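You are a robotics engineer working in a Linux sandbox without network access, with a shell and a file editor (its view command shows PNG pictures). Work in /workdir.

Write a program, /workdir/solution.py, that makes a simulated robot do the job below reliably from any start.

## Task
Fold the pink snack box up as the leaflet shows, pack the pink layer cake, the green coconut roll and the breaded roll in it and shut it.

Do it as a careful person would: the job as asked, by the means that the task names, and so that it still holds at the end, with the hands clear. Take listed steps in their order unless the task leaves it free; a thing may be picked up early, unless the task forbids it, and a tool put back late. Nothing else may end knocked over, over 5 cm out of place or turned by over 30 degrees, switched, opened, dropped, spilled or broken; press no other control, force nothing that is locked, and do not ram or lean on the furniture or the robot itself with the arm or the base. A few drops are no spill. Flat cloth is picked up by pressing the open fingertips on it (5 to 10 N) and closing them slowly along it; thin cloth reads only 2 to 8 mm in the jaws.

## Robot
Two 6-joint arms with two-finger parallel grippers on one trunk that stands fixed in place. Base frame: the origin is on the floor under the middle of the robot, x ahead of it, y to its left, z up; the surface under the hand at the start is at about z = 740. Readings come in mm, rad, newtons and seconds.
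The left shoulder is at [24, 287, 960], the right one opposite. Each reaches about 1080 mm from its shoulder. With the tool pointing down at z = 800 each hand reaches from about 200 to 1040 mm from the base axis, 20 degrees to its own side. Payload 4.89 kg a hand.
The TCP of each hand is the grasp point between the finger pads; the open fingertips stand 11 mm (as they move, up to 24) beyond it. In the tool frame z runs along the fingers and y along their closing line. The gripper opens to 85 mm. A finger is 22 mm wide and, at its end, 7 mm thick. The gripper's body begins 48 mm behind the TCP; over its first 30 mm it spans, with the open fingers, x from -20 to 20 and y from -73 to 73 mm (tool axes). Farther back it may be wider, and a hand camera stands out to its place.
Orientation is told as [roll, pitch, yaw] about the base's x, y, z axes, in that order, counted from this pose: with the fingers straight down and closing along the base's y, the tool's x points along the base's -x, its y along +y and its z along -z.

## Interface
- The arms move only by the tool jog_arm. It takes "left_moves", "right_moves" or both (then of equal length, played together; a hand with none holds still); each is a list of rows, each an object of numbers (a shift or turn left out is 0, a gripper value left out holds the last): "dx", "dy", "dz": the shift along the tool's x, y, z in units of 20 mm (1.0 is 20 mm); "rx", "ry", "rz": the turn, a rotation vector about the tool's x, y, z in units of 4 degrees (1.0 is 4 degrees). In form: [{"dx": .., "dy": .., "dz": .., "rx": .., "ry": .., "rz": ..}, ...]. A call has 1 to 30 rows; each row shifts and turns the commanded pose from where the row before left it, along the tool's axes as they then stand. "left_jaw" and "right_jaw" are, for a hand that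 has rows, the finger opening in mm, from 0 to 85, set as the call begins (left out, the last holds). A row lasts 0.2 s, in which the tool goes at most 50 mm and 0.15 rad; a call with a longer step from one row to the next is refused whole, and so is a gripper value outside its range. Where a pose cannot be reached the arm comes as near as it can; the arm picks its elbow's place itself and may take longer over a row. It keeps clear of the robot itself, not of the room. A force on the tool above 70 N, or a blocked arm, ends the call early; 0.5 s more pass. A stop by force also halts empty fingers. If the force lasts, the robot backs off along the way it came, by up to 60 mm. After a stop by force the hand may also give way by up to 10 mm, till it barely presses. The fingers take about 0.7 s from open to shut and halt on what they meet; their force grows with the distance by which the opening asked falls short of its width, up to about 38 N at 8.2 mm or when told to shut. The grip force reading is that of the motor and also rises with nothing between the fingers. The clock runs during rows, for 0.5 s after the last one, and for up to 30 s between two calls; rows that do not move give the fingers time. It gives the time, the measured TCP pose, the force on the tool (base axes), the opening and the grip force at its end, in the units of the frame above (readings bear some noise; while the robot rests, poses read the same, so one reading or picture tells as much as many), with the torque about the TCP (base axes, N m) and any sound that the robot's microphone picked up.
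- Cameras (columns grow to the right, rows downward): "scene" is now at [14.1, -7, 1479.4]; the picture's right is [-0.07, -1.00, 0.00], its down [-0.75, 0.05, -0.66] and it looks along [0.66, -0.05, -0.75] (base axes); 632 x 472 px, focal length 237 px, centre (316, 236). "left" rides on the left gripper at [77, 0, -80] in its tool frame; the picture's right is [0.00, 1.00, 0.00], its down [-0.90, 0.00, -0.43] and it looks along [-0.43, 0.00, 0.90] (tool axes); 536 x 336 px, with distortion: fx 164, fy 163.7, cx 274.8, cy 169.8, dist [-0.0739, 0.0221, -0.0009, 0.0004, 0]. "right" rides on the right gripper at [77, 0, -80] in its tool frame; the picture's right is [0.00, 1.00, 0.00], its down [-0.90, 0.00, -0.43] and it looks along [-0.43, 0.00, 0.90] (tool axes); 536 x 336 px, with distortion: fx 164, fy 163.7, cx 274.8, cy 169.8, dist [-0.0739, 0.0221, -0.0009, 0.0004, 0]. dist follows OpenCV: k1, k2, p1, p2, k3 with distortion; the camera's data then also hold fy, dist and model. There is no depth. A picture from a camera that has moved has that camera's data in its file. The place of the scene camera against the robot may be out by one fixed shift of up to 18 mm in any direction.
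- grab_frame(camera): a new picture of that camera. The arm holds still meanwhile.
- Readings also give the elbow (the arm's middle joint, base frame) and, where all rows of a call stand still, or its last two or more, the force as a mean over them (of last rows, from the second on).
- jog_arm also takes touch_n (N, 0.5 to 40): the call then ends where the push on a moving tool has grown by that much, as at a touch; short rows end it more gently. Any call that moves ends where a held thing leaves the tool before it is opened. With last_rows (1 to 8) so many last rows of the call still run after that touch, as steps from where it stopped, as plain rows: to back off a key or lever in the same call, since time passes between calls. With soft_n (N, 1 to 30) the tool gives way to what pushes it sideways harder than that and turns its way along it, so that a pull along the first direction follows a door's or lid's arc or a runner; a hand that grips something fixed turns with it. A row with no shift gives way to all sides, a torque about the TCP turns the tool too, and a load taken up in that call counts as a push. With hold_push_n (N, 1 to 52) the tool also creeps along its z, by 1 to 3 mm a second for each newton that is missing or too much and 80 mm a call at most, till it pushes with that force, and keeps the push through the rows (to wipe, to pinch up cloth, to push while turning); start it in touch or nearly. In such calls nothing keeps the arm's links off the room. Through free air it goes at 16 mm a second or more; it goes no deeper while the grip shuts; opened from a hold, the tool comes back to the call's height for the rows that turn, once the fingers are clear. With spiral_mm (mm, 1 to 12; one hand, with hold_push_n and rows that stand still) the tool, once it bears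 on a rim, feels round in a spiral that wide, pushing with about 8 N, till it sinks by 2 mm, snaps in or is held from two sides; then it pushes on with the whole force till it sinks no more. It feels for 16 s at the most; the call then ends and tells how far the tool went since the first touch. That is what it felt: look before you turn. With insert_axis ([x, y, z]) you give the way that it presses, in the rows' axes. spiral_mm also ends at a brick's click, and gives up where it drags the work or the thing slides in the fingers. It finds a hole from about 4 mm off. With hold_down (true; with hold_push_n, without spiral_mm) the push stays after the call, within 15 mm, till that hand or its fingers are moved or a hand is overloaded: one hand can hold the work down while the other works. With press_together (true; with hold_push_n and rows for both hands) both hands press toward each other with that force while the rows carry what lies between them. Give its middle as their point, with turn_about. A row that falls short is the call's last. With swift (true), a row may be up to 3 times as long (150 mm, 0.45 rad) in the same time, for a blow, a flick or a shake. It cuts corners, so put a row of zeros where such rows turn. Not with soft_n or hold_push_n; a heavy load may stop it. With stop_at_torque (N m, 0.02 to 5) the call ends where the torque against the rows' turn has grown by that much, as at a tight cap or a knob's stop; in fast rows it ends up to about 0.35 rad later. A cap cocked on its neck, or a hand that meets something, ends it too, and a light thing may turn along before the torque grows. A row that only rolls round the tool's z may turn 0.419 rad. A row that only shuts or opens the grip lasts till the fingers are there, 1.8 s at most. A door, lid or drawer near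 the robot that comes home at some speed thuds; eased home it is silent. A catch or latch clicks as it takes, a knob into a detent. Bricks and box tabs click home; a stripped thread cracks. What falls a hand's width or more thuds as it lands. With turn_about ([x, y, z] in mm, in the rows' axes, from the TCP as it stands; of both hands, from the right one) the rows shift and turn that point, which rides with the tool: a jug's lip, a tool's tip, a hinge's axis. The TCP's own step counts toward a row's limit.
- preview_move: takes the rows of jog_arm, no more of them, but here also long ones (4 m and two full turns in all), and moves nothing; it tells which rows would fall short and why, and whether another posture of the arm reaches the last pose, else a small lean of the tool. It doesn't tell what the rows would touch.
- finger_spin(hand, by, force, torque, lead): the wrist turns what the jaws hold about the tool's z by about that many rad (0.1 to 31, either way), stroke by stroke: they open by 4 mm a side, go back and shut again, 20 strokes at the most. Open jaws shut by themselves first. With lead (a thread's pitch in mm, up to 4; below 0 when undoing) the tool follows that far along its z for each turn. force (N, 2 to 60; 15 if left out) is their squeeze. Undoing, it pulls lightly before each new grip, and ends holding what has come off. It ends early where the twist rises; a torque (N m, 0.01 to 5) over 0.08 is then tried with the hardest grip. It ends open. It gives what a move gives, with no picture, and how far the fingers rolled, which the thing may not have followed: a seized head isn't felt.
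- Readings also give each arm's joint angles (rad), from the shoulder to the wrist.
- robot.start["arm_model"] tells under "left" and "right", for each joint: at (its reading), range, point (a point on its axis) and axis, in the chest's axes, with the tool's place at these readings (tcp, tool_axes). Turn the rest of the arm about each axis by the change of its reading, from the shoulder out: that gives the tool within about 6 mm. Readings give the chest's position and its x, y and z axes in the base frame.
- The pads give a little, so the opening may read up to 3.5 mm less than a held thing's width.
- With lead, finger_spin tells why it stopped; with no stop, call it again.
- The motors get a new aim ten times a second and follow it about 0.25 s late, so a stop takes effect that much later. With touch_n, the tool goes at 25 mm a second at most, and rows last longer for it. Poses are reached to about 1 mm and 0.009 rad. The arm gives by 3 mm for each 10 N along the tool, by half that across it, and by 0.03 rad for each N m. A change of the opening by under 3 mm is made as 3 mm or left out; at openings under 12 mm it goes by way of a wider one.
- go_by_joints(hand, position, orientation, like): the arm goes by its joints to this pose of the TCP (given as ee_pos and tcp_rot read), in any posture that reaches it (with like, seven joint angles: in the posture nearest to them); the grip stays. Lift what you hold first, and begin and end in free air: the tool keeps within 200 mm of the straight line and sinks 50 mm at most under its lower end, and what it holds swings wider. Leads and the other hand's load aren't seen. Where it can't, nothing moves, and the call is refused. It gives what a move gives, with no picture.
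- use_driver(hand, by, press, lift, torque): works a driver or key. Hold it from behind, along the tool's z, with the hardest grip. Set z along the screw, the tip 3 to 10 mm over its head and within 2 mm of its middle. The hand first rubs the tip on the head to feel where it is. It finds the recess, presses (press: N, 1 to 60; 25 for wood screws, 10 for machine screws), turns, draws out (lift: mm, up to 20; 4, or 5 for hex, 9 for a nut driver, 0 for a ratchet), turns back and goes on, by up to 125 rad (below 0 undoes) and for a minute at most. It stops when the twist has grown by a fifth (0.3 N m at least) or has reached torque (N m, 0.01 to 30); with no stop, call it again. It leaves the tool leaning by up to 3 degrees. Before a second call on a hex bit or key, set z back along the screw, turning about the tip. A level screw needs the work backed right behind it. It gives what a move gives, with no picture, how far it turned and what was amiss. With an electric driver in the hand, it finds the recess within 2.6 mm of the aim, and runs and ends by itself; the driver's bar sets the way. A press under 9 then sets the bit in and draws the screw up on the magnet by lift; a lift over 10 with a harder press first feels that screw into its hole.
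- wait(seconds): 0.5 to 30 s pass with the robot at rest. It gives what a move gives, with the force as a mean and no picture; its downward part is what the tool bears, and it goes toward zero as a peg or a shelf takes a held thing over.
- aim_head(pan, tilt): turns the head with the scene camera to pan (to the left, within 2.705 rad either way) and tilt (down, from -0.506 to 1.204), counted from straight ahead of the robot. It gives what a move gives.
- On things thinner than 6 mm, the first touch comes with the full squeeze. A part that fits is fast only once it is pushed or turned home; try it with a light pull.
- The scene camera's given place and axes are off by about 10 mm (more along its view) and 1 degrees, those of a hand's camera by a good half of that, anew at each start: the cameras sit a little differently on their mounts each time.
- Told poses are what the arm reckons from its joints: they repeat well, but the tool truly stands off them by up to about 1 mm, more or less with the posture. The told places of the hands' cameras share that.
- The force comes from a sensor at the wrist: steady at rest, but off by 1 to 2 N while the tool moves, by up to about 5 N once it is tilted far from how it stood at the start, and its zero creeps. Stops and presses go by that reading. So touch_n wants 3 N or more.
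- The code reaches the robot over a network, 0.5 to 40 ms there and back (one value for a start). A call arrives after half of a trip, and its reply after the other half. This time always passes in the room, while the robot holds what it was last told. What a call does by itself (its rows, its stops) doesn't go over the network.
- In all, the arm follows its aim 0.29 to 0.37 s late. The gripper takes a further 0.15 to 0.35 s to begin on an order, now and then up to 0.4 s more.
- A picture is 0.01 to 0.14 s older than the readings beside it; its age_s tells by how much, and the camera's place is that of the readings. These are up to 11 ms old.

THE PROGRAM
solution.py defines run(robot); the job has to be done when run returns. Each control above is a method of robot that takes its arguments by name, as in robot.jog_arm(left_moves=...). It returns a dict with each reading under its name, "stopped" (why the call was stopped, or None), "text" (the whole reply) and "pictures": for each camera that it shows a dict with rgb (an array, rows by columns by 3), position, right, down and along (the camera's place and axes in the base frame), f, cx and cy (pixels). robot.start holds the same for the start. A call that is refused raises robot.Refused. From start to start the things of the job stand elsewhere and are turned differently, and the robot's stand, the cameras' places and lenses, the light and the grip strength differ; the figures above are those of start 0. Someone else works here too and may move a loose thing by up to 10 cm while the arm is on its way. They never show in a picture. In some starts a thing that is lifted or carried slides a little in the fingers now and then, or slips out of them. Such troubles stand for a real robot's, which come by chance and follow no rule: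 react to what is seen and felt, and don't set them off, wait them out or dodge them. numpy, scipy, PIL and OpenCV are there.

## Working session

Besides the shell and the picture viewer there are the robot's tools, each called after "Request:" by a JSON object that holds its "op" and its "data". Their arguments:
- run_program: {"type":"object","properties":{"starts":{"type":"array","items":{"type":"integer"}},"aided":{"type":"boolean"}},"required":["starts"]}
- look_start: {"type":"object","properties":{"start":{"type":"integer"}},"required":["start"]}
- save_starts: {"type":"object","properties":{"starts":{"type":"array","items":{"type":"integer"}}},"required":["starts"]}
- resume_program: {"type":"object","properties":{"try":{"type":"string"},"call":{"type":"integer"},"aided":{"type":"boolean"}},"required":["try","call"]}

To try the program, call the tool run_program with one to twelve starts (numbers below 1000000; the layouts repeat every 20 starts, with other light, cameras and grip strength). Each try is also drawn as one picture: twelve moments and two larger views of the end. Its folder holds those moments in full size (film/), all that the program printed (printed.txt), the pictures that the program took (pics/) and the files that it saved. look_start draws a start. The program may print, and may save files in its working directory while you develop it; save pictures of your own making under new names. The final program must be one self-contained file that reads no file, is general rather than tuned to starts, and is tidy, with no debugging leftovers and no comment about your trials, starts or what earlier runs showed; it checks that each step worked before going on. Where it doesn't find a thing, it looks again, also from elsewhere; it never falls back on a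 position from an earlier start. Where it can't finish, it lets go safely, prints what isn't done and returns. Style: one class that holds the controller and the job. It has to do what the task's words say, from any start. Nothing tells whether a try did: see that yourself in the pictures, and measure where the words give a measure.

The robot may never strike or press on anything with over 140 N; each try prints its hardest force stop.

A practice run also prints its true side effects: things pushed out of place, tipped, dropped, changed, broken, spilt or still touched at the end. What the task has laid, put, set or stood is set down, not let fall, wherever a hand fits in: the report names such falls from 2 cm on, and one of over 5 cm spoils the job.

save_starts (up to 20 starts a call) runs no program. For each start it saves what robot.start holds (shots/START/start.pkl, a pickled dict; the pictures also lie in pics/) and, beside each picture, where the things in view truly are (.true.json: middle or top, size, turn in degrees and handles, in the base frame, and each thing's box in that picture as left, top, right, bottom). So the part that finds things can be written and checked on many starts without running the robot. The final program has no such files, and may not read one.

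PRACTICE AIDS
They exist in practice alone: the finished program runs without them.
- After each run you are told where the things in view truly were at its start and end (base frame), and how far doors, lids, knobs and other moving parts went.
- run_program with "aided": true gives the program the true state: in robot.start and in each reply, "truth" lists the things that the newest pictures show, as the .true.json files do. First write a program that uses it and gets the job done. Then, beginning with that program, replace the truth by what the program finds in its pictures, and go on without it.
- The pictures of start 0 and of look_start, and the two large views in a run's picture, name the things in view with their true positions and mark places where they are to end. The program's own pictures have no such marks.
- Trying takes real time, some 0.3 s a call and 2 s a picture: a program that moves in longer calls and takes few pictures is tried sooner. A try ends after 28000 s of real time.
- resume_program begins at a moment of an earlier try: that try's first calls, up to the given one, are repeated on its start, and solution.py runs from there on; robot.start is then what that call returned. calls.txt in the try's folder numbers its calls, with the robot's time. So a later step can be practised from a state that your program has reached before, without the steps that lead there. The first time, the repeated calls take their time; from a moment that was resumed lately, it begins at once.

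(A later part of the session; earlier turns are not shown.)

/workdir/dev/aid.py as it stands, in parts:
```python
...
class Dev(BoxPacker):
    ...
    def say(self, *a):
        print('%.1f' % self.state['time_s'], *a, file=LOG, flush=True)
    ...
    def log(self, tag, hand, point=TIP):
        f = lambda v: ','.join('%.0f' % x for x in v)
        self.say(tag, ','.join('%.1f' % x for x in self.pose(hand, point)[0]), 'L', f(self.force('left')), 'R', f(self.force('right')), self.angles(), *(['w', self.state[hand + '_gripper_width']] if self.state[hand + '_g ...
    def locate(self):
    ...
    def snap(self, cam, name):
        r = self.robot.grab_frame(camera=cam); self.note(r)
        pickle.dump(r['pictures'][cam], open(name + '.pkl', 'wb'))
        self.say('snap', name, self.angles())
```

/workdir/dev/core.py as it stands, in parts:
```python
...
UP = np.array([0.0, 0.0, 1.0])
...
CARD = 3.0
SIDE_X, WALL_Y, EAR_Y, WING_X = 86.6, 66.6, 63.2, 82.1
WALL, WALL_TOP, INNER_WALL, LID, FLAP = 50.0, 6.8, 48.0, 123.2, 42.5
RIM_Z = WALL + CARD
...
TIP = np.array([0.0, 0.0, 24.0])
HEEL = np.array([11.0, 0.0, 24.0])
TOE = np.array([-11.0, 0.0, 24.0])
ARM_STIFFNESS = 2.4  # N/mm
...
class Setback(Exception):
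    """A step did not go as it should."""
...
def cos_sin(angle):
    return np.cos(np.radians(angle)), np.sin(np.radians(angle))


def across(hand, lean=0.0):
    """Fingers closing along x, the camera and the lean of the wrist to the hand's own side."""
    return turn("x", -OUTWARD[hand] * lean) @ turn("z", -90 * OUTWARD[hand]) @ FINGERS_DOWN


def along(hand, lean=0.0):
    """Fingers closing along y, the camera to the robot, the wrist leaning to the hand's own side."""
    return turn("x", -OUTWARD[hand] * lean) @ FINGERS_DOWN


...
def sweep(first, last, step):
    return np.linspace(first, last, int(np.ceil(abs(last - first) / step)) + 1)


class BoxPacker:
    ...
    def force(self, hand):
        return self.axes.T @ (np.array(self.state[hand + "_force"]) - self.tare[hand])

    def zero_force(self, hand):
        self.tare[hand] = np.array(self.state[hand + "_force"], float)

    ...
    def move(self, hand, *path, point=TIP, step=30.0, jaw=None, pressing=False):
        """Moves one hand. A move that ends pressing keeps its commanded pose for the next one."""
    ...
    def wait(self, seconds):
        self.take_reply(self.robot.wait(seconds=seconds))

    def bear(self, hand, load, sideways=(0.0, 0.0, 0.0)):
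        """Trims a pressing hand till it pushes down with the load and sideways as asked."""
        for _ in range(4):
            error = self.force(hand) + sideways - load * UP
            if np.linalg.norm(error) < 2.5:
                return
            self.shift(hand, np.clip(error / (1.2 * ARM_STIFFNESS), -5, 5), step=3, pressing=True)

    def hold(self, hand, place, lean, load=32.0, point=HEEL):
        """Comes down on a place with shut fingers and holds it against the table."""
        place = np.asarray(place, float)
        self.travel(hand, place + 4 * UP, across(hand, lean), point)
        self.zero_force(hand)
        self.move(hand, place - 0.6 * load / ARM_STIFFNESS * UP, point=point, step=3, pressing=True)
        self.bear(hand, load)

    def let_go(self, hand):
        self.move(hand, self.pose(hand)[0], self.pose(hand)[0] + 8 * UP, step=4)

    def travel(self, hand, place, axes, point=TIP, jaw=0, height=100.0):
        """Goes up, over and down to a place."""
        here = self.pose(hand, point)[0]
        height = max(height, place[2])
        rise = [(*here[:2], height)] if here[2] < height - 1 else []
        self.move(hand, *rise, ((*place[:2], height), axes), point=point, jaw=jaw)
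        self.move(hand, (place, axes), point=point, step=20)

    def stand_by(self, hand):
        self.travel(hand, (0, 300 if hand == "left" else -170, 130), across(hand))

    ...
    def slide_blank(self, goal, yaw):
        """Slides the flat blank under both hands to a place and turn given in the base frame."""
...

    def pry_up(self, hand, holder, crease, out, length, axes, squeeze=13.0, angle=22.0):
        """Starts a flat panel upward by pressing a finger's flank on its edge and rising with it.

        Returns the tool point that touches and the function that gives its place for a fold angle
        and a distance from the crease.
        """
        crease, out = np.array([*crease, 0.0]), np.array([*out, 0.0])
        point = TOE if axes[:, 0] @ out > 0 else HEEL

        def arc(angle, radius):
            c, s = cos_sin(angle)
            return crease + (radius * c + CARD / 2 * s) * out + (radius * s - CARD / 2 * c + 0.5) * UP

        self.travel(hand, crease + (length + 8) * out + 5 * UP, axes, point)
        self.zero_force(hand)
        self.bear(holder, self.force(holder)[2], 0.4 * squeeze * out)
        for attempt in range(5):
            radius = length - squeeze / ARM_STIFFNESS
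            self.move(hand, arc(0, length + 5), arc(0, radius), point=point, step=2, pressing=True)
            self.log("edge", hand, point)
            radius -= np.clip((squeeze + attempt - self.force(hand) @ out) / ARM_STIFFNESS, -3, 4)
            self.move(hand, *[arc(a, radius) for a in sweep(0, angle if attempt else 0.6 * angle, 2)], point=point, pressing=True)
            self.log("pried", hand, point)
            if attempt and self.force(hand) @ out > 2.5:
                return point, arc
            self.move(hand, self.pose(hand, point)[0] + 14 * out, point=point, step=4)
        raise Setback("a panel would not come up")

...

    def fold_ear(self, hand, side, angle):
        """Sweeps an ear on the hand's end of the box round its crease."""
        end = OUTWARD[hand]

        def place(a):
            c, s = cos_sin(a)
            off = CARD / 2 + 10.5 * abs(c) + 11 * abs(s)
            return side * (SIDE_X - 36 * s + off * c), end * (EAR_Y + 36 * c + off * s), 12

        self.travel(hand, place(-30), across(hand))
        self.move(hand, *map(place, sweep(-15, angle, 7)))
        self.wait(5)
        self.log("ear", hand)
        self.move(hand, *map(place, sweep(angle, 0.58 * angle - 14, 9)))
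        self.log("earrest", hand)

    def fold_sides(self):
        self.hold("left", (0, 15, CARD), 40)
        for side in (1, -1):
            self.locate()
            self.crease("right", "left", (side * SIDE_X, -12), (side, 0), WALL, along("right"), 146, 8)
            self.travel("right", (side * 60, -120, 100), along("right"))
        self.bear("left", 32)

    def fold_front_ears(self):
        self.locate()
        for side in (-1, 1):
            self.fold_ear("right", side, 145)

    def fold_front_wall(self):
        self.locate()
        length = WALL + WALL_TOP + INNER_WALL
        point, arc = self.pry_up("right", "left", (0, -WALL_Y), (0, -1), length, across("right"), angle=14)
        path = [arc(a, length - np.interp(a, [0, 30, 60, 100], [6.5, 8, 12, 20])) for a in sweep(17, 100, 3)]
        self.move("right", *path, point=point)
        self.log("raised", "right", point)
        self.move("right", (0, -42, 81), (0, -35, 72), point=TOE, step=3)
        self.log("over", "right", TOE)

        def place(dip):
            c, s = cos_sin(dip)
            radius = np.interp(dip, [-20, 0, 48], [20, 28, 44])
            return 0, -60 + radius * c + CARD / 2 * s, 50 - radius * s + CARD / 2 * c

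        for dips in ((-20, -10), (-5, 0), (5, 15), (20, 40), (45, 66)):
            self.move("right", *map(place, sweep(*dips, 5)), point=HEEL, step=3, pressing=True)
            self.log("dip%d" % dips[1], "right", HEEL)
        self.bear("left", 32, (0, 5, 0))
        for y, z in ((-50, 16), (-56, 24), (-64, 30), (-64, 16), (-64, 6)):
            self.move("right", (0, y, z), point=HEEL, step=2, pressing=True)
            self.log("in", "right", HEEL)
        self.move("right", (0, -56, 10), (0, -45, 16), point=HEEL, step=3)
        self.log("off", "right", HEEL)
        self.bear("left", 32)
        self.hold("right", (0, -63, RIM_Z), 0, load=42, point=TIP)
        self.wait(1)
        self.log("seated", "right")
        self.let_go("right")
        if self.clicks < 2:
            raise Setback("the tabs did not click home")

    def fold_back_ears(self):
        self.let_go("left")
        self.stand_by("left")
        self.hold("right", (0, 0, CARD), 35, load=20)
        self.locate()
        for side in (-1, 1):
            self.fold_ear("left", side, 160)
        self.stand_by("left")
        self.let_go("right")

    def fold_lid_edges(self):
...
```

```bash
cd /workdir; dev/pr; head -36 runs/034*/all.txt | sed 's/  */ /g; s/\[ /[/g'
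```

```text
/workdir/runs/034_start0
45.7 edge 136.7,-11.6,0.9 L -6,-1,34 R 15,3,-0 RS=1 (622,72,2)
48.0 pried 135.6,-11.6,10.0 L -6,-1,34 R 14,2,-1 RS=12
53.0 edge 136.8,-11.9,0.2 L -6,-1,34 R 16,1,-0 RS=0
56.2 pried 133.6,-12.1,17.6 L -7,-0,34 R 12,1,-1 RS=20
71.7 creased 52.5,-12.5,21.3 L -7,-1,34 R 8,1,5 RS=152 RBE=-48 RFE=-48
74.5 rest 102.4,-12.1,31.4 L -6,-1,33 R -1,-0,-0 RS=89 RBE=-23 RFE=-23
87.6 edge -136,-11.7,-1.5 L 6,-1,32 R -12,1,3 
89.9 pried -135.3,-11.5,6.7 L 6,-1,32 R -13,2,-1 LS=10
94.8 edge -136.1,-12.1,-1.4 L 6,-1,33 R -13,-2,4 LS=-0
97.9 pried -134.1,-11.8,13.3 L 6,-1,32 R -13,-1,-0 LS=17
113.4 creased -53.5,-12.2,27.9 L 6,-1,33 R -6,1,4 LS=143 LBE=-18 LFE=-18
116.3 rest -104.5,-11.8,39.6 L 5,-1,33 R 1,0,1 LS=84 LBE=-6 LFE=-6
137.7 ear -52,-42.7,11.8 L 1,1,32 R 0,-0,1 LS=88 LFE=144
140.4 earrest -58,-90.2,12.5 L 1,1,32 R -0,1,0 LS=79 LFE=84
155.7 ear 52.7,-42.9,11.8 L 1,1,32 R -1,-0,2 RS=88 RFE=143
158.4 earrest 57.8,-89.9,11.7 L 1,0,32 R -0,0,0 RFE=84
165.8 edge 0.3,-171.5,0.0 L 0,3,32 R 0,-15,4 
167.8 pried 0.5,-170.6,12.0 L 0,3,33 R -1,-11,-0 FW=3 WT=4 IW=3
173.0 edge -0.3,-171.2,-0.2 L 1,3,32 R -3,-14,2 FW=0 WT=1 IW=1
175.3 pried -0.3,-167.6,23.3 L 0,4,33 R -1,-10,0 FW=6 WT=9 IW=8
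181.8 raised -0.2,-54.2,85.2 L 1,4,32 R 1,-2,1 RS=86 LFE=88 RFE=89 FW=85 WT=27
184.4 over -0.4,-35.6,73.5 L 0,4,32 R -0,-5,3 LFE=97 RFE=100 FW=91 WT=42 IW=15
187.1 dip-10 1,-36.4,56.5 L 0,4,33 R 0,-4,5 LS=83 RS=86 RFE=105 WT=50 IW=40
188.6 dip0 1.3,-31.9,53.2 L 0,4,32 R 0,-3,6 RFE=103 IW=47
190.5 dip15 0.9,-26.5,43.2 L 0,3,32 R 1,-1,4 LS=84 LFE=95 RFE=97 WT=51 IW=61
193.2 dip40 0.7,-25.6,24.9 L 0,3,32 R -0,0,3 LS=86 LFE=93 RFE=93 WT=54 IW=78
196.3 dip66 -0.3,-37,7.4 L 0,3,33 R -1,5,-1 RS=86 LFE=89 RFE=89 FW=88 WT=50 IW=101
200.1 in -1.1,-46.7,12.3 L 0,-5,33 R -0,6,-2 LS=87 RS=87 FW=89 WT=51 IW=113
202.0 in 0.2,-53,20.8 L 0,-5,32 R -0,4,-2 WT=50 IW=119
203.9 in -0.8,-58.2,24.7 L 0,-5,32 R 2,11,-6 LS=88 RS=88 FW=91 WT=55 IW=123
206.1 in -0.1,-58.8,16.3 L 1,-6,32 R -0,10,6 WT=58 IW=121
207.8 TEXT ['heard: click, click']
207.8 in 0.4,-58.7,13.7 L 1,-5,31 R -3,6,22 LS=89 RS=89 FW=90 WT=82 IW=99
210.1 off 0.5,-43.7,14.3 L 0,-5,32 R -0,-1,-1 WT=80
220.7 seated 0.3,-62.1,52.5 L 2,-3,30 R -1,-0,41 LFE=90 RFE=90 FW=90 WT=90 IW=91
253.6 ear -59.7,34.7,12.6 L -1,-1,1 R -2,-0,19 LBE=162 FW=89 WT=88 (623,72,2)
256.6 earrest -54.6,84.4,11.2 L -2,-1,0 R -1,0,19 LBE=93
272.6 ear 59.3,35,12.5 L -3,-1,1 R -1,2,19 RBE=160
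275.5 earrest 55.2,83.4,12.1 L -2,-1,-1 R -1,2,19 RBE=94
302.4 edge -126.3,199.8,-1.2 L -20,1,5 R 6,1,28 
304.7 pried -121,200,7.9 L -0,-0,-0 R 6,0,29 
309.4 edge -126.3,199.5,-0.8 L -19,0,4 R 7,1,29 
312.5 pried -119,199.8,14.3 L -0,0,-0 R 6,1,29 LW=1
317.5 edge -126.4,199.7,-1.0 L -20,1,4 R 7,1,28 
320.7 pried -118.8,199.6,13.9 L 0,1,-0 R 6,0,29 
325.7 edge -126.4,199.5,-1.1 L -17,1,7 R 7,1,29 
328.8 pried -118.2,199.7,13.4 L -0,0,-0 R 6,-0,29 
333.9 edge -126.3,200.1,-0.9 L -20,-0,8 R 7,0,29 
337.0 pried -118.6,199.4,13.4 L 0,0,-0 R 6,0,29 
1 3.4 l [29.8 169.6 99.7] e[-0.2 -0.4 -0.3] f[-0.6 0.2 0.7] r [-108. -396.4 286.4] e[0. 0. 0.] f[0.1 0.1 -0.2]
2 5.1 l [30.3 170.8 7.2] e[0.3 0.8 0.2] f[-0.2 -1. 0.7] r [-108. -396.4 286.4] e[0. 0. 0.] f[0.1 -0. 0. ]
3 6.4 l [30. 169.5 3.5] e[0. -0.5 2.5] f[-2.2 1.2 6.5] r [-108.2 -396.5 286.4] e[0. 0. 0.] f[-0.2 -0.1 0. ]
4 7.3 l [30. 169.5 3.5] e[0.8 -0.9 3. ] f[-0. 1. 6.8] r [-108.2 -396.5 286.4] e[0. 0. 0.] f[-0.1 -0.1 -0.2]
5 11.2 l [30. 169.5 3.5] e[0.8 -0.9 3. ] f[0.2 0.7 7.1] r [-0.1 -9.9 100.6] e[-0.1 0.1 0.6] f[0. 0.1 -0.1]
6 12.9 l [30. 169.5 3.5] e[0.8 -0.9 3. ] f[0.2 1. 6.7] r [0.3 -9.7 6.8] e[0.3 0.3 -0.2] f[0.3 0.5 0.2]
7 14.1 l [30. 169.5 3.5] e[0.8 -0.9 3. ] f[0.4 1.3 6.4] r [0.1 -9.7 2.9] e[0.1 0.3 1.9] f[-1.1 -1.1 4.2]
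8 15.0 l [30. 169.5 3.5] e[0.8 -0.9 3. ] f[0.4 1. 6.6] r [0.2 -9.6 2.9] e[0.5 0.8 3.2] f[-0.8 1.2 5.7]
9 15.9 l [30. 169.5 3.5] e[0.8 -0.9 3. ] f[0.2 1.1 6.7] r [0.2 -9.6 2.9] e[0.8 0.4 4. ] f[1.5 1. 6.8]
10 21.8 l [17.4 160.5 3.4] e[0.3 -0.1 2.9] f[2.3 1.4 5.7] r [-24.2 -16.7 3. ] e[1.7 0.4 4.1] f[3. 0.3 7.4]
11 23.1 l [15.9 160.6 10.8] e[-1.4 0.1 -0.6] f[-0.9 0.9 -0.5] r [-24.2 -16.7 3. ] e[1.7 0.4 4.1] f[2.8 0.2 7.6]
12 24.7 l [16.1 160.6 10.8] e[0. 0. 0.] f[-0.9 0.5 -0.5] r [-24.2 -16.7 11.1] e[0.1 0. 0.1] f[-0.3 -0.1 -0.5]
13 27.4 l [26.9 167.4 10.8] e[0. 0. 0.] f[-0.9 0.7 -0.4] r [-0.3 -169.1 130.8] e[-0.3 0.9 0.8] f[-0.5 0.1 -0.5]
14 28.3 l [26.9 167.6 10.8] e[0. 0. 0.] f[-1.1 0.8 -0.3] r [-0.6 -170.4 129.9] e[-0.6 -0.4 -0.1] f[-0.3 0. -0.2]
15 30.8 l [0.5 6.3 107.9] e[0.5 -0.3 0.8] f[0.5 1.3 -1.2] r [-0.6 -170.4 129.9] e[0. 0. 0.] f[-0.2 0. -0.4]
16 32.5 l [0.2 6. 13.8] e[0.2 -0.6 -0.3] f[1.2 1.6 -1.1] r [-0.5 -170.4 129.9] e[0. 0. 0.] f[-0.3 -0.3 -0.3]
17 34.1 l [0.6 5.8 9.6] e[0.5 -0.8 7.5] f[-5.1 -0.1 18.2] r [-1. -170.4 130.3] e[0. 0. 0.] f[-0.3 0. -0.4]
18 35.2 l [0.5 5.8 9.6] e[2.3 -0.7 12.3] f[-1.2 -1.5 27.4] r [-1.2 -170.1 130.1] e[0. 0. 0.] f[-0.4 0. -0.4]
19 36.1 l [0.5 5.8 9.5] e[2.7 -0.2 13.8] f[-2.1 1. 32.7] r [-1.3 -170.1 130.2] e[0. 0. 0.] f[-0.4 -0.1 -0.3]
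20 40.3 l [0.5 5.8 9.5] e[2.7 -0.2 13.8] f[-2.3 1.2 32.6] r [157.7 -13. 99.7] e[2.1 -1. -0.3] f[-0.6 0.5 -0.2]
21 42.0 l [0.5 5.8 9.5] e[2.7 -0.2 13.8] f[-1.7 1.1 32.4] r [155.9 -12.2 4.9] e[0.3 -0.2 -0.1] f[-0.5 0.2 0. ]
22 43.0 l [0.5 5.9 9.6] e[1.5 -0.6 13.8] f[-5.2 -0.8 32.7] r [156. -12.2 5.1] e[0. 0. 0.] f[0.2 -0. 0.5]
23 45.7 l [0.4 5.8 9.6] e[1.4 -0.7 13.8] f[-6.4 -0.8 33.8] r [147.7 -11.6 1.1] e[5.5 0.4 2.1] f[15.4 2.7 -0.1]
24 48.0 l [0.3 5.8 9.6] e[1.2 -0.7 13.8] f[-6.4 -1. 33.8] r [146.6 -11.6 10.2] e[4.3 0.4 0.7] f[13.8 1.8 -1.2]
25 49.7 l [0.3 5.8 9.6] e[1.3 -0.7 13.8] f[-5.7 -0.7 33.2] r [161. -11.3 10.2] e[0.4 0.3 0.2] f[-0.8 -0.3 -0.9]
26 53.0 l [0.3 5.8 9.6] e[1.2 -0.7 13.8] f[-6.4 -0.8 33.7] r [147.8 -11.9 0.4] e[5.6 0.1 1.4] f[16.5 1.3 -0.5]
27 56.2 l [0.2 5.8 9.6] e[1.1 -0.7 13.8] f[-6.6 -0.5 33.6] r [144.6 -12.1 17.8] e[4.1 -0.1 1.6] f[11.5 0.5 -0.9]
28 60.5 l [0.1 5.8 9.6] e[1.1 -0.7 13.8] f[-6. -0.8 32.7] r [101.7 -11.8 50.9] e[2.6 0.2 7.9] f[4.3 -1.2 12.6]
29 63.2 l [0.1 5.8 9.6] e[1.1 -0.7 13.8] f[-6.9 -1.1 33.6] r [67.3 -12.4 24.5] e[4.1 -0.4 -1.1] f[16.7 1.8 8.4]
30 71.7 l [0.1 5.8 9.6] e[1.1 -0.7 13.8] f[-6.8 -0.9 33.8] r [63.5 -12.5 21.4] e[0.3 -0.5 -4.2] f[8. 0.5 5.3]
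31 74.5 l [0.1 5.8 9.6] e[1.1 -0.7 13.8] f[-6.4 -1.2 33.3] r [113.4 -12.1 31.4] e[-2.4 -0.1 -7.6] f[-0.8 -0.4 -0.1]
32 76.8 l [0.2 5.8 9.6] e[1.2 -0.7 13.8] f[-5.7 -1.2 33.3] r [59.5 -119.8 100. ] e[-0.5 0.2 0. ] f[0.9 0.4 -0.6]
33 77.7 l [0.2 5.8 9.6] e[1.2 -0.7 13.8] f[-5.5 -1.3 33.2] r [60. -120.3 99.7] e[0. -0.3 -0.3] f[0.1 0.3 -0.3]
34 80.2 l [0.3 5.8 9.6] e[1.3 -0.7 13.8] f[-5.5 -1.1 33.3] r [-155.4 -11.6 99.6] e[0.2 0.4 -0.4] f[-0. -0.5 -0.7]
35 81.9 l [0.3 5.8 9.6] e[1.3 -0.7 13.8] f[-5.4 -1.4 33.3] r [-155.7 -11.5 5.2] e[-0.1 0.5 0.2] f[-0.1 -0.7 -0.5]
36 83.0 l [0.3 5.8 9.5] e[5. -0.1 13.8] f[2.9 -0.5 31.6] r [-155.5 -11.5 5.3] e[0. 0. 0.] f[0. 0. 0.3]
```

```bash
cd /workdir; sed -n '120,130p' runs/034*/all.txt | sed 's/  */ /g; s/\[ /[/g'; sed -n '122,127p' runs/034*/calls.txt
dev/mk <<'EOF'
def run(robot):
    b = Dev(robot); b.locate()
    for y, pre in ((200, 5), (200, 8), (185, 5)):
        b.move('left', (-133, y, 6), (-133, y, -1), point=TOE, step=3)
        pt = TOE if along('left')[:, 0] @ [-1, 0, 0] > 0 else HEEL
        b.move('left', (-126 + pre, y, -1), point=pt, step=2, pressing=True); b.log('e', 'left', pt)
        for z in (0.5, 2, 3.5, 5, 7):
            b.move('left', (-126 + pre, y, z), point=pt, step=2, pressing=True); b.log('z', 'left', pt)
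        b.move('left', (-133, y, 7), point=pt, step=3)
    b.snap('left', 'a'); b.snap('right', 'b')
EOF
```

```text
120 290.2 l [-0.5 299.4 129.8] e[0. 0. 0.] f[-1.6 -0.7 0.1] r [-0.1 168.8 9.1] e[3.2 1.8 16.9] f[0.7 -0.1 30.5]
121 293.5 l [-59.2 299.9 99.8] e[0.8 -0.1 -0.2] f[-1.5 -1.2 0.5] r [-0.5 168.8 9.1] e[3.2 1.8 16.9] f[0.8 -0. 30.5]
122 294.4 l [-60.6 300.1 100.3] e[-0.6 0.1 0.3] f[-1.5 -1. 0.6] r [-0.5 168.8 9.1] e[3.2 1.8 16.9] f[0.9 -0. 30.5]
123 296.1 l [-143.2 199.9 100.3] e[0.4 -0.1 0.3] f[-1.6 -0.9 0. ] r [-0.5 168.8 9.1] e[3.2 1.8 16.9] f[1.1 0.1 30. ]
124 297.9 l [-144.3 200.3 4.6] e[-0.7 0.3 -0.4] f[-1.7 -1.2 0.8] r [-0.5 168.8 9.1] e[3.2 1.8 16.9] f[1. 0.1 30.1]
125 298.8 l [-144.3 200.3 4.6] e[0. 0. 0.] f[0.4 -0.1 0.2] r [-0.5 168.8 9.1] e[4.6 1.7 17. ] f[3.8 2.7 29.3]
126 299.7 l [-144.2 200.2 4.6] e[0. 0. 0.] f[0.4 0.1 0.2] r [-0.6 168.9 9.1] e[5. 0.9 17.2] f[5.6 0.7 29.1]
127 302.4 l [-137.3 199.7 -1. ] e[-7.1 -0.2 -0. ] f[-19.6 1.2 4.7] r [-0.5 168.9 9.1] e[5.1 0.8 17.2] f[6.4 0.9 28.5]
128 304.7 l [-132. 200. 7.9] e[0.2 0. -0.3] f[-0. -0.2 -0.2] r [-0.5 168.8 8.8] e[5.1 0.8 16.9] f[5.5 0.2 29.3]
129 306.3 l [-145.9 199.9 7.6] e[0.1 -0. -0.3] f[-0.2 -0.2 -0.2] r [-0.5 168.8 8.8] e[5.1 0.8 16.9] f[5.5 0. 29.3]
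130 309.4 l [-137.3 199.5 -0.6] e[-7.2 -0.5 0.4] f[-18.8 0.3 4.3] r [-0.5 168.8 8.8] e[5.1 0.8 16.9] f[6.5 0.9 28.6]
122 294.4 s jog_arm
123 296.1 s jog_arm
124 297.9 s jog_arm
125 298.8 s jog_arm
126 299.7 s jog_arm
127 302.4 s jog_arm
```

Request:
{"op": "resume_program", "data": {"try": "034_start0", "call": 126, "aided": true}}

```text
start 0: the program ran to its end; ended at 331 s after 26 calls; force stops 0; side effects: kue box lid is still touched; picture: runs/035_start0/film.png
truly, at the start (base frame, mm): pink snack box middle [639.0, 79.0, 741.0], turned 4.0 degrees; pink layer cake middle [565.0, -247.0, 754.0], turned -90.0 degrees; pink snack box inside top [639.0, 81.0, 743.0], turned 4.0 degrees; green coconut roll middle [640.0, -241.0, 755.0], turned -86.0 degrees; breaded roll middle [715.0, -236.0, 755.0], turned -82.0 degrees; pink snack box back wall middle [632.0, 171.0, 741.0], turned to -0.0 degrees (shut 90.0, open 0.0); pink snack box left side middle [528.0, 71.0, 741.0], turned to -0.0 degrees (shut 90.0, open 0.0); pink snack box left back ear middle [521.0, 162.0, 741.0], turned to 0.0 degrees (shut 90.0, open 0.0); pink snack box right side middle [751.0, 87.0, 741.0], turned to -0.0 degrees (shut 90.0, open 0.0); pink snack box right back ear middle [744.0, 178.0, 741.0], turned to 0.0 degrees (shut 90.0, open 0.0); pink snack box lid middle [626.0, 257.0, 741.0], turned to -0.0 degrees (shut 90.0, open 0.0); pink snack box front wall middle [646.0, -12.0, 741.0], turned to -0.0 degrees (shut 90.0, open 0.0); pink snack box wall top middle [648.0, -41.0, 741.0], turned to -0.0 degrees (shut 90.0, open 0.0); pink snack box left lid wing middle [525.0, 252.0, 741.0], turned to 0.0 degrees (shut 90.0, open 0.0); pink snack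 box right lid wing middle [726.0, 267.0, 741.0], turned to 0.0 degrees (shut 90.0, open 0.0); pink snack box left front ear middle [535.0, -21.0, 741.0], turned to -0.0 degrees (shut 90.0, open 0.0)
truly, at the end (base frame, mm): pink snack box middle [623.0, 72.0, 742.0], turned 2.0 degrees; pink snack box inside top [623.0, 74.0, 743.0], turned 2.0 degrees; pink snack box lid middle [618.0, 251.0, 741.0], turned to 0.1 degrees (shut 90.0, open 0.0); pink snack box left lid wing middle [517.0, 250.0, 742.0], turned to 1.2 degrees (shut 90.0, open 0.0); pink snack box back wall middle [620.0, 164.0, 742.0], turned to -0.1 degrees (shut 90.0, open 0.0); pink snack box right lid wing middle [718.0, 257.0, 742.0], turned to 0.1 degrees (shut 90.0, open 0.0); pink snack box left back ear middle [562.0, 132.0, 767.0], turned to 93.4 degrees (shut 90.0, open 0.0); pink snack box lid flap middle [615.0, 332.0, 741.0], turned to 0.0 degrees (shut 90.0, open 0.0); pink snack box right back ear middle [680.0, 136.0, 767.0], turned to 93.5 degrees (shut 90.0, open 0.0); pink snack box left side middle [536.0, 70.0, 767.0], turned to 89.2 degrees (shut 90.0, open 0.0); pink snack box inner wall middle [625.0, 13.0, 767.0], turned to 90.9 degrees (shut 90.0, open 0.0); leaflet middle [924.0, 40.0, 873.0], turned -90.0 degrees
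truly, parts that move: pink snack box back wall turns from 90 (shut) to 0 (open) degrees: -0 at the start, -0.1 to -0 on the way, -0.1 at the end; pink snack box left side turns from 90 (shut) to 0 (open) degrees: -0 at the start, -0 to 142.6 on the way, 89.2 at the end; pink snack box left back ear turns from 90 (shut) to 0 (open) degrees: 0 at the start, -18.1 to 161.9 on the way, 93.4 at the end; pink snack box right side turns from 90 (shut) to 0 (open) degrees: -0 at the start, -0 to 151.6 on the way, 89.2 at the end; pink snack box right back ear turns from 90 (shut) to 0 (open) degrees: 0 at the start, -47.7 to 159.7 on the way, 93.5 at the end; pink snack box lid turns from 90 (shut) to 0 (open) degrees: -0 at the start, -0 to 0.1 on the way, 0.1 at the end; pink snack box front wall turns from 90 (shut) to 0 (open) degrees: -0 at the start, -0 to 91.2 on the way, 89.4 at the end; pink snack box wall top turns from 90 (shut) to 0 (open) degrees: -0 at the start, -0 to 89.6 on the way, 88.3 at the end
```

```bash
cd /workdir; dev/pr; dev/mont
```

```text
/workdir/runs/035_start0
303.1 e -126.3,200.1,-1.1 L -15,2,4 R 8,0,29 LS=89 RS=89 LBE=93 RBE=94 WT=88 IW=91 (623,72,2)
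304.0 z -126.3,200.2,-1.2 L -14,-1,0 R 7,0,29 
305.0 z -126.3,200.1,-1.1 L -13,1,-5 R 7,-0,29 
305.9 z -126.5,200.2,-0.8 L -12,1,-6 R 7,-0,29 
306.8 z -121.1,200.4,5.1 L -0,0,0 R 7,-0,30 
307.9 z -121.3,200,6.7 L -0,-0,0 R 7,-0,29 
313.4 e -126.3,200,-1.4 L -24,4,7 R 8,0,29 
314.4 z -126.3,200,-1.4 L -24,4,4 R 8,0,29 
315.3 z -126.3,200,-1.4 L -23,3,-2 R 7,0,29 
316.2 z -126.4,200,-1.4 L -22,3,-4 R 8,-0,29 
317.1 z -126.4,200,-1.3 L -21,3,-7 R 7,-0,29 
318.2 z -126.4,199.9,-1.1 L -20,2,-11 R 7,-0,29 
324.6 e -126.7,184.7,-1.3 L -16,-1,5 R 8,0,29 LW=1
325.5 z -126.8,184.7,-1.3 L -15,-1,2 R 8,0,29 
326.4 z -126.8,184.7,-1.3 L -13,-1,-4 R 7,-0,29 
327.3 z -126.7,184.7,-1.2 L -13,-1,-6 R 7,-1,29 
328.2 z -122.9,185.2,3.2 L -5,-0,1 R 7,0,30 
329.3 z -121.1,185,6.5 L -1,-1,0 R 7,-1,29 
331.1 snap a 
331.1 snap b 
```

```bash
cd /workdir; python3 - <<'EOF'
s=open('dev/core.py').read()
a=s.index('    def pry_up'); b=s.index('    def fold_ear')
s=s[:a]+'''    def pry_up(self, hand, holder, crease, out, length, axes, squeeze, angle):
        """Gets a finger's flank under the edge of a flat panel.

        The flank presses on the edge and rises with it, which leaves the edge standing off the
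        table; then it takes the edge again from lower down. Returns the tool point that touches
        and the function that gives its place for a fold angle and a distance from the crease.
        """
        crease, out = np.array([*crease, 0.0]), np.array([*out, 0.0])
        point = TOE if axes[:, 0] @ out > 0 else HEEL

        def arc(angle, radius):
            c, s = cos_sin(angle)
            return crease + (radius * c + CARD / 2 * s) * out + (radius * s - CARD / 2 * c + 0.5) * UP

        self.travel(hand, crease + (length + 8) * out + 5 * UP, axes, point)
        self.wait(0.5)
        self.zero_force(hand)
        self.bear(holder, self.force(holder)[2], 0.4 * squeeze * out)
        radius = length - squeeze / ARM_STIFFNESS
        self.move(hand, arc(0, length + 5), arc(0, radius), point=point, step=2, pressing=True)
        self.log("edge", hand, point)
        radius -= np.clip((squeeze - self.force(hand) @ out) / ARM_STIFFNESS, -2, 4)
        self.move(hand, *[arc(a, radius) for a in sweep(0, angle, 2)], point=point, pressing=True)
        self.log("pried", hand, point)
        self.move(hand, arc(angle, length), arc(angle, length) + 0.5 * angle * out, point=point, step=4)
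        self.log("set", hand, point)
        self.move(hand, arc(0, length + 6) + UP, arc(0, length - 4) + UP, point=point, step=4, pressing=True)
        return point, arc

    def crease(self, hand, holder, crease, out, length, axes, angle, dwell):
        """Folds a flat panel over to an angle, holds it there and lets it spring back."""
        radius = length - 7.5
        for squeeze in (14, 16, 18, 20):
            point, arc = self.pry_up(hand, holder, crease, out, length, axes, squeeze, 36)
            self.move(hand, *[arc(a, radius) for a in sweep(5, angle, 5)], point=point, pressing=True)
            self.wait(dwell)
            self.log("creased", hand, point)
            resisted = np.linalg.norm(self.force(hand)) > 1.5
            self.move(hand, *[arc(a, radius) for a in sweep(angle, 0.58 * angle - 18, 9)], point=point)
            self.log("rest", hand, point)
            if resisted:
                return
        raise Setback("a panel would not come up")

'''+s[b:]
s=s.replace('''across("right"), angle=14)
        path = [arc(a, length - np.interp(a, [0, 30, 60, 100], [6.5, 8, 12, 20])) for a in sweep(17, 100, 3)]
        self.move("right", *path, point=point)
        self.log("raised", "right", point)
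        self.move("right", (0, -42, 81), (0, -35, 72), point=TOE, step=3)''','''across("right"), 14, 24)
        path = [arc(a, length - np.interp(a, [0, 30, 60, 100], [6.5, 8, 12, 20])) for a in sweep(1, 100, 3)]
        self.move("right", *path, point=point, pressing=True)
        self.log("raised", "right", point)
        self.move("right", (0, -42, 81), (0, -35, 72), point=TOE, step=3, pressing=True)''')
s=s.replace('''self.move(hand, *map(place, sweep(-15, angle, 7)))''','''self.move(hand, *map(place, sweep(-15, angle, 7)), pressing=True)''')
open('dev/core.py','w').write(s)
EOF
dev/mk <<'EOF'
def run(robot):
    b = Dev(robot); b.locate()
    b.slide_blank((595, 70), 0); b.locate(); b.stand_by('right')
    b.fold_sides(); b.fold_front_ears(); b.fold_front_wall(); b.fold_back_ears(); b.fold_lid_edges()
EOF
```

```text
(no output)
```

Request:
{"op": "run_program", "data": {"starts": [0], "aided": true}}

```text
start 0: the program crashed; ended at 220 s after 88 calls; force stops 0; side effects: kue box is still touched; kue box inner is still touched; picture: runs/036_start0/film.png
truly, at the start (base frame, mm): pink snack box middle [639.0, 79.0, 741.0], turned 4.0 degrees; pink layer cake middle [565.0, -247.0, 754.0], turned -90.0 degrees; pink snack box inside top [639.0, 81.0, 743.0], turned 4.0 degrees; green coconut roll middle [640.0, -241.0, 755.0], turned -86.0 degrees; breaded roll middle [715.0, -236.0, 755.0], turned -82.0 degrees; pink snack box back wall middle [632.0, 171.0, 741.0], turned to -0.0 degrees (shut 90.0, open 0.0); pink snack box left side middle [528.0, 71.0, 741.0], turned to -0.0 degrees (shut 90.0, open 0.0); pink snack box left back ear middle [521.0, 162.0, 741.0], turned to 0.0 degrees (shut 90.0, open 0.0); pink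 snack box right side middle [751.0, 87.0, 741.0], turned to -0.0 degrees (shut 90.0, open 0.0); pink snack box right back ear middle [744.0, 178.0, 741.0], turned to 0.0 degrees (shut 90.0, open 0.0); pink snack box lid middle [626.0, 257.0, 741.0], turned to -0.0 degrees (shut 90.0, open 0.0); pink snack box front wall middle [646.0, -12.0, 741.0], turned to -0.0 degrees (shut 90.0, open 0.0); pink snack box wall top middle [648.0, -41.0, 741.0], turned to -0.0 degrees (shut 90.0, open 0.0); pink snack box left lid wing middle [525.0, 252.0, 741.0], turned to 0.0 degrees (shut 90.0, open 0.0); pink snack box right lid wing middle [726.0, 267.0, 741.0], turned to 0.0 degrees (shut 90.0, open 0.0); pink snack box left front ear middle [535.0, -21.0, 741.0], turned to -0.0 degrees (shut 90.0, open 0.0)
truly, at the end (base frame, mm): pink snack box middle [605.0, 67.0, 741.0], turned 2.0 degrees; pink layer cake middle [565.0, -247.0, 754.0], turned -90.0 degrees; pink snack box inside top [605.0, 69.0, 743.0], turned 2.0 degrees; green coconut roll middle [640.0, -241.0, 755.0], turned -86.0 degrees; breaded roll middle [715.0, -236.0, 755.0], turned -82.0 degrees; pink snack box inner wall middle [608.0, -11.0, 790.0], turned to 48.4 degrees (shut 90.0, open 0.0); pink snack box wall top middle [609.0, -35.0, 779.0], turned to 69.5 degrees (shut 90.0, open 0.0); pink snack box front wall middle [608.0, -18.0, 758.0], turned to 42.4 degrees (shut 90.0, open 0.0); pink snack box back wall middle [601.0, 159.0, 742.0], turned to 0.1 degrees (shut 90.0, open 0.0); pink snack box right front ear middle [667.0, 4.0, 768.0], turned to 86.5 degrees (shut 90.0, open 0.0); pink snack box left front ear middle [548.0, 0.0, 769.0], turned to 87.6 degrees (shut 90.0, open 0.0);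 pink snack box left side middle [517.0, 63.0, 767.0], turned to 85.7 degrees (shut 90.0, open 0.0); pink snack box right side middle [693.0, 71.0, 767.0], turned to 86.2 degrees (shut 90.0, open 0.0); pink snack box right back ear middle [689.0, 162.0, 766.0], turned to -0.8 degrees (shut 90.0, open 0.0); pink snack box left back ear middle [509.0, 154.0, 766.0], turned to -7.2 degrees (shut 90.0, open 0.0); pink snack box lid middle [597.0, 245.0, 742.0], turned to -0.1 degrees (shut 90.0, open 0.0)
truly, parts that move: pink snack box back wall turns from 90 (shut) to 0 (open) degrees: -0 at the start, -0 to 0.1 on the way, 0.1 at the end; pink snack box left side turns from 90 (shut) to 0 (open) degrees: -0 at the start, -0 to 143 on the way, 85.7 at the end; pink snack box left back ear turns from 90 (shut) to 0 (open) degrees: 0 at the start, -19.1 to 0 on the way, -7.2 at the end; pink snack box right side turns from 90 (shut) to 0 (open) degrees: -0 at the start, -0 to 141.6 on the way, 86.2 at the end; pink snack box right back ear turns from 90 (shut) to 0 (open) degrees: 0 at the start, -14.7 to 0 on the way, -0.8 at the end; pink snack box lid turns from 90 (shut) to 0 (open) degrees: -0 at the start, -0.1 to -0 on the way, -0.1 at the end; pink snack box front wall turns from 90 (shut) to 0 (open) degrees: -0 at the start, -0 to 91.4 on the way, 42.4 at the end; pink snack box wall top turns from 90 (shut) to 0 (open) degrees: -0 at the start, -0.5 to 97.3 on the way, 69.5 at the end
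Traceback (most recent call last):
  File "solution.py", line 376, in run
    b.fold_sides(); b.fold_front_ears(); b.fold_front_wall(); b.fold_back_ears(); b.fold_lid_edges()
                                         ~~~~~~~~~~~~~~~~~^^
  File "solution.py", line 281, in fold_front_wall
    raise Setback("the tabs did not click home")
<run_path>.Setback: the tabs did not click home
```

```bash
cd /workdir; dev/pr
```

```text
/workdir/runs/036_start0
44.8 edge 136.4,-13,0.5 L -5,1,34 R 16,2,0 (604,71,2)
50.2 pried 124.2,-12.1,25.3 L -5,1,33 R -0,-0,-1 
52.3 set 145.9,-12.5,28.7 L -5,1,33 R -0,-0,-0 (604,71,1)
70.5 creased 55.4,-11.4,27.6 L -6,1,33 R 5,-0,5 RS=142 RBE=-15 RFE=-15
73.2 rest 106.1,-11.8,38.1 L -5,0,32 R -0,-1,-1 RS=84 RBE=-1 RFE=-1
86.5 edge -136.4,-11.9,-1.2 L 6,-1,32 R -13,1,3 
91.0 pried -128.9,-11.9,25.0 L 7,-1,32 R -15,-2,4 LS=32
93.1 set -145.7,-11.9,28.1 L 7,-1,32 R 1,0,-0 LS=11
111.3 creased -54,-12.5,27.3 L 6,-1,32 R -6,0,5 LS=143 LBE=-19 LFE=-19 (604,71,2)
114.0 rest -105.4,-11.9,38.9 L 5,-1,32 R 1,0,-0 LS=84 LBE=-7 LFE=-7
134.7 ear -52.3,-43.3,12.0 L 2,1,34 R 1,0,2 LS=88 LFE=145 (605,71,2)
137.4 earrest -57.5,-89.7,11.0 L 2,1,34 R 1,0,-0 LS=83 LFE=85
152.7 ear 52,-43.2,12.0 L 2,1,34 R -0,-0,0 RS=87 RFE=139
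155.4 earrest 57.4,-90.2,11.9 L 1,1,34 R 1,0,0 RS=82 RFE=81
163.9 edge 0,-171.3,-0.2 L 0,5,34 R -2,-14,6 
167.2 pried 0.2,-160.7,39.2 L -0,5,34 R -0,-9,1 FW=9 WT=14 IW=13
168.9 set -0.2,-175.3,41.4 L -0,5,34 R 0,1,0 FW=0 WT=-0 IW=-0
180.6 raised 0.2,-53.7,84.4 L -0,5,34 R 0,-2,2 RS=81 RFE=83 FW=61 WT=62 IW=13
182.9 over 0.2,-35.3,73.0 L -0,5,34 R 1,-1,2 LFE=86 RFE=85 FW=70 WT=74 IW=12
185.5 dip-10 0,-36.6,56.1 L -0,5,34 R 2,-0,3 LS=86 RS=86 LFE=107 RFE=111 FW=88 WT=78
187.0 dip0 -0.1,-33.5,53.9 L -0,5,34 R 0,-4,6 LS=88 RS=88 LFE=111 RFE=115 FW=91 WT=78 IW=11
188.9 dip15 0.8,-30.7,51.9 L 1,5,33 R -1,-8,18 LS=88 RS=89 IW=14
191.6 dip40 -0.8,-27.2,24.8 L -1,5,34 R -1,1,2 LFE=90 RFE=90 FW=89 WT=86 IW=46
194.7 dip66 -0.2,-40.2,10.7 L 0,4,34 R -0,3,1 LS=90 RS=90 LFE=90 WT=97 IW=59
197.8 in -0.9,-45.3,14.7 L -0,-4,31 R -0,13,-2 WT=96 IW=63
199.5 in -1.3,-50,22.4 L 0,-9,31 R -1,19,-3 WT=96 IW=64 (605,70,2)
201.2 in -1.4,-55.3,28.4 L 1,-14,32 R 1,24,-4 WT=94 IW=66 (605,67,2)
203.3 in -0.7,-55.2,27.0 L 3,-14,30 R -6,21,23 
205.0 in 0.9,-53,21.1 L 3,-14,30 R -4,26,29 IW=67
207.3 off 0.1,-44.9,14.9 L 1,-13,32 R 1,1,0 WT=94 IW=61
217.9 seated 0.6,-61.6,53.7 L 1,-1,30 R -2,0,42 LS=91 RS=91 LFE=100 RFE=100 FW=41 WT=66 IW=58
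```

```bash
cd /workdir; grep -E ' 19[0-9]\.| 15[0-9]\.' runs/036*/calls.txt
dev/mk <<'EOF'
def run(robot):
    b = Dev(robot); b.locate()
    b.bear('left', 52, (0, 10, 0))
    b.move('right', (0, -41, 7), point=HEEL, step=2, pressing=True)
    for y, z in ((-46, 7), (-50, 8), (-53, 9), (-56, 11), (-59, 13), (-62, 15), (-64, 18), (-66, 21)):
        b.move('right', (0, y, z), point=HEEL, step=2, pressing=True); b.log('in', 'right', HEEL)
        b.bear('left', 52, (0, -0.5 * b.force('right')[1] + 3, 0))
EOF
```

```text
55 152.7 s wait
56 155.4 s jog_arm
57 157.5 s jog_arm
58 159.2 s jog_arm
71 191.6 s jog_arm
72 194.7 s jog_arm
73 195.8 s jog_arm
74 197.8 s jog_arm
75 199.5 s jog_arm
```

Request:
{"op": "resume_program", "data": {"try": "036_start0", "call": 72, "aided": true}}

```text
start 0: the program ran to its end; ended at 211 s after 15 calls; force stops 0; side effects: kue box is still touched; kue box inner is still touched; picture: runs/037_start0/film.png
truly, at the start (base frame, mm): pink snack box middle [639.0, 79.0, 741.0], turned 4.0 degrees; pink layer cake middle [565.0, -247.0, 754.0], turned -90.0 degrees; pink snack box inside top [639.0, 81.0, 743.0], turned 4.0 degrees; green coconut roll middle [640.0, -241.0, 755.0], turned -86.0 degrees; breaded roll middle [715.0, -236.0, 755.0], turned -82.0 degrees; pink snack box back wall middle [632.0, 171.0, 741.0], turned to -0.0 degrees (shut 90.0, open 0.0); pink snack box left side middle [528.0, 71.0, 741.0], turned to -0.0 degrees (shut 90.0, open 0.0); pink snack box left back ear middle [521.0, 162.0, 741.0], turned to 0.0 degrees (shut 90.0, open 0.0); pink snack box right side middle [751.0, 87.0, 741.0], turned to -0.0 degrees (shut 90.0, open 0.0); pink snack box right back ear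 middle [744.0, 178.0, 741.0], turned to 0.0 degrees (shut 90.0, open 0.0); pink snack box lid middle [626.0, 257.0, 741.0], turned to -0.0 degrees (shut 90.0, open 0.0); pink snack box front wall middle [646.0, -12.0, 741.0], turned to -0.0 degrees (shut 90.0, open 0.0); pink snack box wall top middle [648.0, -41.0, 741.0], turned to -0.0 degrees (shut 90.0, open 0.0); pink snack box left lid wing middle [525.0, 252.0, 741.0], turned to 0.0 degrees (shut 90.0, open 0.0); pink snack box right lid wing middle [726.0, 267.0, 741.0], turned to 0.0 degrees (shut 90.0, open 0.0); pink snack box left front ear middle [535.0, -21.0, 741.0], turned to -0.0 degrees (shut 90.0, open 0.0)
truly, at the end (base frame, mm): pink snack box middle [605.0, 68.0, 741.0], turned 2.0 degrees; pink layer cake middle [565.0, -247.0, 754.0], turned -90.0 degrees; pink snack box inside top [605.0, 69.0, 743.0], turned 2.0 degrees; green coconut roll middle [640.0, -241.0, 755.0], turned -86.0 degrees; breaded roll middle [715.0, -236.0, 755.0], turned -82.0 degrees; pink snack box inner wall middle [607.0, 7.0, 769.0], turned to 109.4 degrees (shut 90.0, open 0.0); pink snack box wall top middle [607.0, 4.0, 793.0], turned to 70.6 degrees (shut 90.0, open 0.0); pink snack box front wall middle [607.0, 1.0, 767.0], turned to 89.9 degrees (shut 90.0, open 0.0); pink snack box left front ear middle [550.0, 2.0, 767.0], turned to 89.6 degrees (shut 90.0, open 0.0); pink snack box right front ear middle [665.0, 7.0, 767.0], turned to 89.6 degrees (shut 90.0, open 0.0); pink snack box back wall middle [601.0, 159.0, 741.0], turned to 0.1 degrees (shut 90.0, open 0.0); pink snack box left side middle [518.0, 64.0, 767.0], turned to 89.8 degrees (shut 90.0, open 0.0); pink snack box right side middle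 [691.0, 71.0, 767.0], turned to 89.7 degrees (shut 90.0, open 0.0); pink snack box right back ear middle [688.0, 162.0, 766.0], turned to -0.8 degrees (shut 90.0, open 0.0); pink snack box left back ear middle [511.0, 155.0, 766.0], turned to -7.2 degrees (shut 90.0, open 0.0); pink snack box lid middle [598.0, 246.0, 742.0], turned to -0.0 degrees (shut 90.0, open 0.0)
truly, parts that move: pink snack box back wall turns from 90 (shut) to 0 (open) degrees: -0 at the start, -0 to 0.1 on the way, 0.1 at the end; pink snack box left side turns from 90 (shut) to 0 (open) degrees: -0 at the start, -0 to 143 on the way, 89.8 at the end; pink snack box left back ear turns from 90 (shut) to 0 (open) degrees: 0 at the start, -19.1 to 0 on the way, -7.2 at the end; pink snack box right side turns from 90 (shut) to 0 (open) degrees: -0 at the start, -0 to 141.6 on the way, 89.7 at the end; pink snack box right back ear turns from 90 (shut) to 0 (open) degrees: 0 at the start, -14.7 to 0 on the way, -0.8 at the end; pink snack box lid turns from 90 (shut) to 0 (open) degrees: -0 at the start, -0 to -0 on the way, -0 at the end; pink snack box front wall turns from 90 (shut) to 0 (open) degrees: -0 at the start, -0 to 91.4 on the way, 89.9 at the end; pink snack box wall top turns from 90 (shut) to 0 (open) degrees: -0 at the start, -0.5 to 97.3 on the way, 70.6 at the end
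```

```bash
cd /workdir; dev/pr
```

```text
/workdir/runs/037_start0
199.6 in -0.1,-42,7.0 L -1,-12,51 R 1,14,-0 LS=90 RS=90 LBE=-7 RBE=-1 LFE=90 RFE=90 FW=89 WT=96 IW=64 (605,71,2)
202.9 in -0.1,-46.6,7.4 L -0,3,51 R -0,13,-1 WT=85 IW=79
204.1 in 0,-49.6,7.4 L -1,3,51 R 2,13,-2 WT=80 IW=88 (605,70,2)
205.2 in -0.5,-52.7,8.7 L -1,2,50 R -1,13,-4 WT=74 IW=97
206.3 in 0.1,-55.8,9.8 L -0,2,50 R -0,13,-5 FW=90 WT=70 IW=105
207.4 in -0.7,-58.1,12.1 L -0,1,50 R -1,16,-5 IW=107
209.4 in -0.6,-61.3,15.4 L -1,3,53 R 1,13,-5 IW=109 (605,69,2)
210.6 in -1,-61.7,16.3 L -1,2,53 R 2,17,-8 (605,68,2)
```

```bash
cd /workdir; python3 - <<'EOF'
s=open('dev/core.py').read()
a=s.index('    def fold_front_wall'); b=s.index('    def fold_back_ears')
s=s[:a]+'''    def fold_front_wall(self):
        self.locate()
        length = WALL + WALL_TOP + INNER_WALL
        point, arc = self.pry_up("right", "left", (0, -WALL_Y), (0, -1), length, across("right"), 14, 32)
        rise = [arc(a, length - np.interp(a, [0, 30, 72], [6.5, 8, 14])) for a in sweep(1, 72, 3)]
        self.move("right", *rise, (0, -89, 70), (0, -83, 42), (0, -67, 42), point=TOE, step=5, pressing=True)
        self.wait(3)
        self.log("raised", "right", TOE)
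        self.move("right", (0, -66, 85), (0, -54, 85), (0, -42, 81), (0, -35, 72), point=TOE, step=4, pressing=True)
        self.log("over", "right", TOE)

        def place(dip):
            c, s = cos_sin(dip)
            radius = np.interp(dip, [-20, 0, 48], [20, 28, 44])
            return 0, -60 + radius * c + CARD / 2 * s, 50 - radius * s + CARD / 2 * c

        for dips in ((-20, 0), (5, 15), (20, 62)):
            self.move("right", *map(place, sweep(*dips, 5)), point=HEEL, step=3, pressing=True)
            self.log("dip%d" % dips[1], "right", HEEL)
        self.bear("left", 40, (0, 8, 0))
        for y, z in ((-46, 8), (-54, 8), (-60, 11), (-65, 19), (-65, 5)):
            self.move("right", (0, y, z), point=HEEL, step=2, pressing=True)
            self.log("in", "right", HEEL)
        self.move("right", (0, -56, 10), (0, -45, 16), point=HEEL, step=3)
        self.bear("left", 32)
        self.hold("right", (0, -63, RIM_Z), 0, load=42, point=TIP)
        self.wait(1)
        self.log("seated", "right")
        self.let_go("right")
        if self.clicks < 2:
            raise Setback("the tabs did not click home")

'''+s[b:]
s=s.replace('''self.move(hand, arc(0, length + 5), arc(0, radius), point=point, step=2, pressing=True)''','''self.move(hand, arc(0, length + 5) - 2 * UP, arc(0, radius) - 3 * UP, point=point, step=2, pressing=True)''')
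open('dev/core.py','w').write(s)
EOF
dev/mk <<'EOF'
def run(robot):
    b = Dev(robot); b.locate()
    dx = b.truth['leaflet']['centre'][0] - 924 if 'leaflet' in b.truth else 0
    dy = b.truth['leaflet']['centre'][1] - 40 if 'leaflet' in b.truth else 0
    try:
        b.slide_blank((595 + dx, 70 + dy), 0); b.locate(); b.stand_by('right')
        b.fold_sides(); b.fold_front_ears(); b.fold_front_wall(); b.fold_back_ears(); b.fold_lid_edges()
    except Setback as e: b.say('SETBACK', e)
EOF
```

```text
(no output)
```

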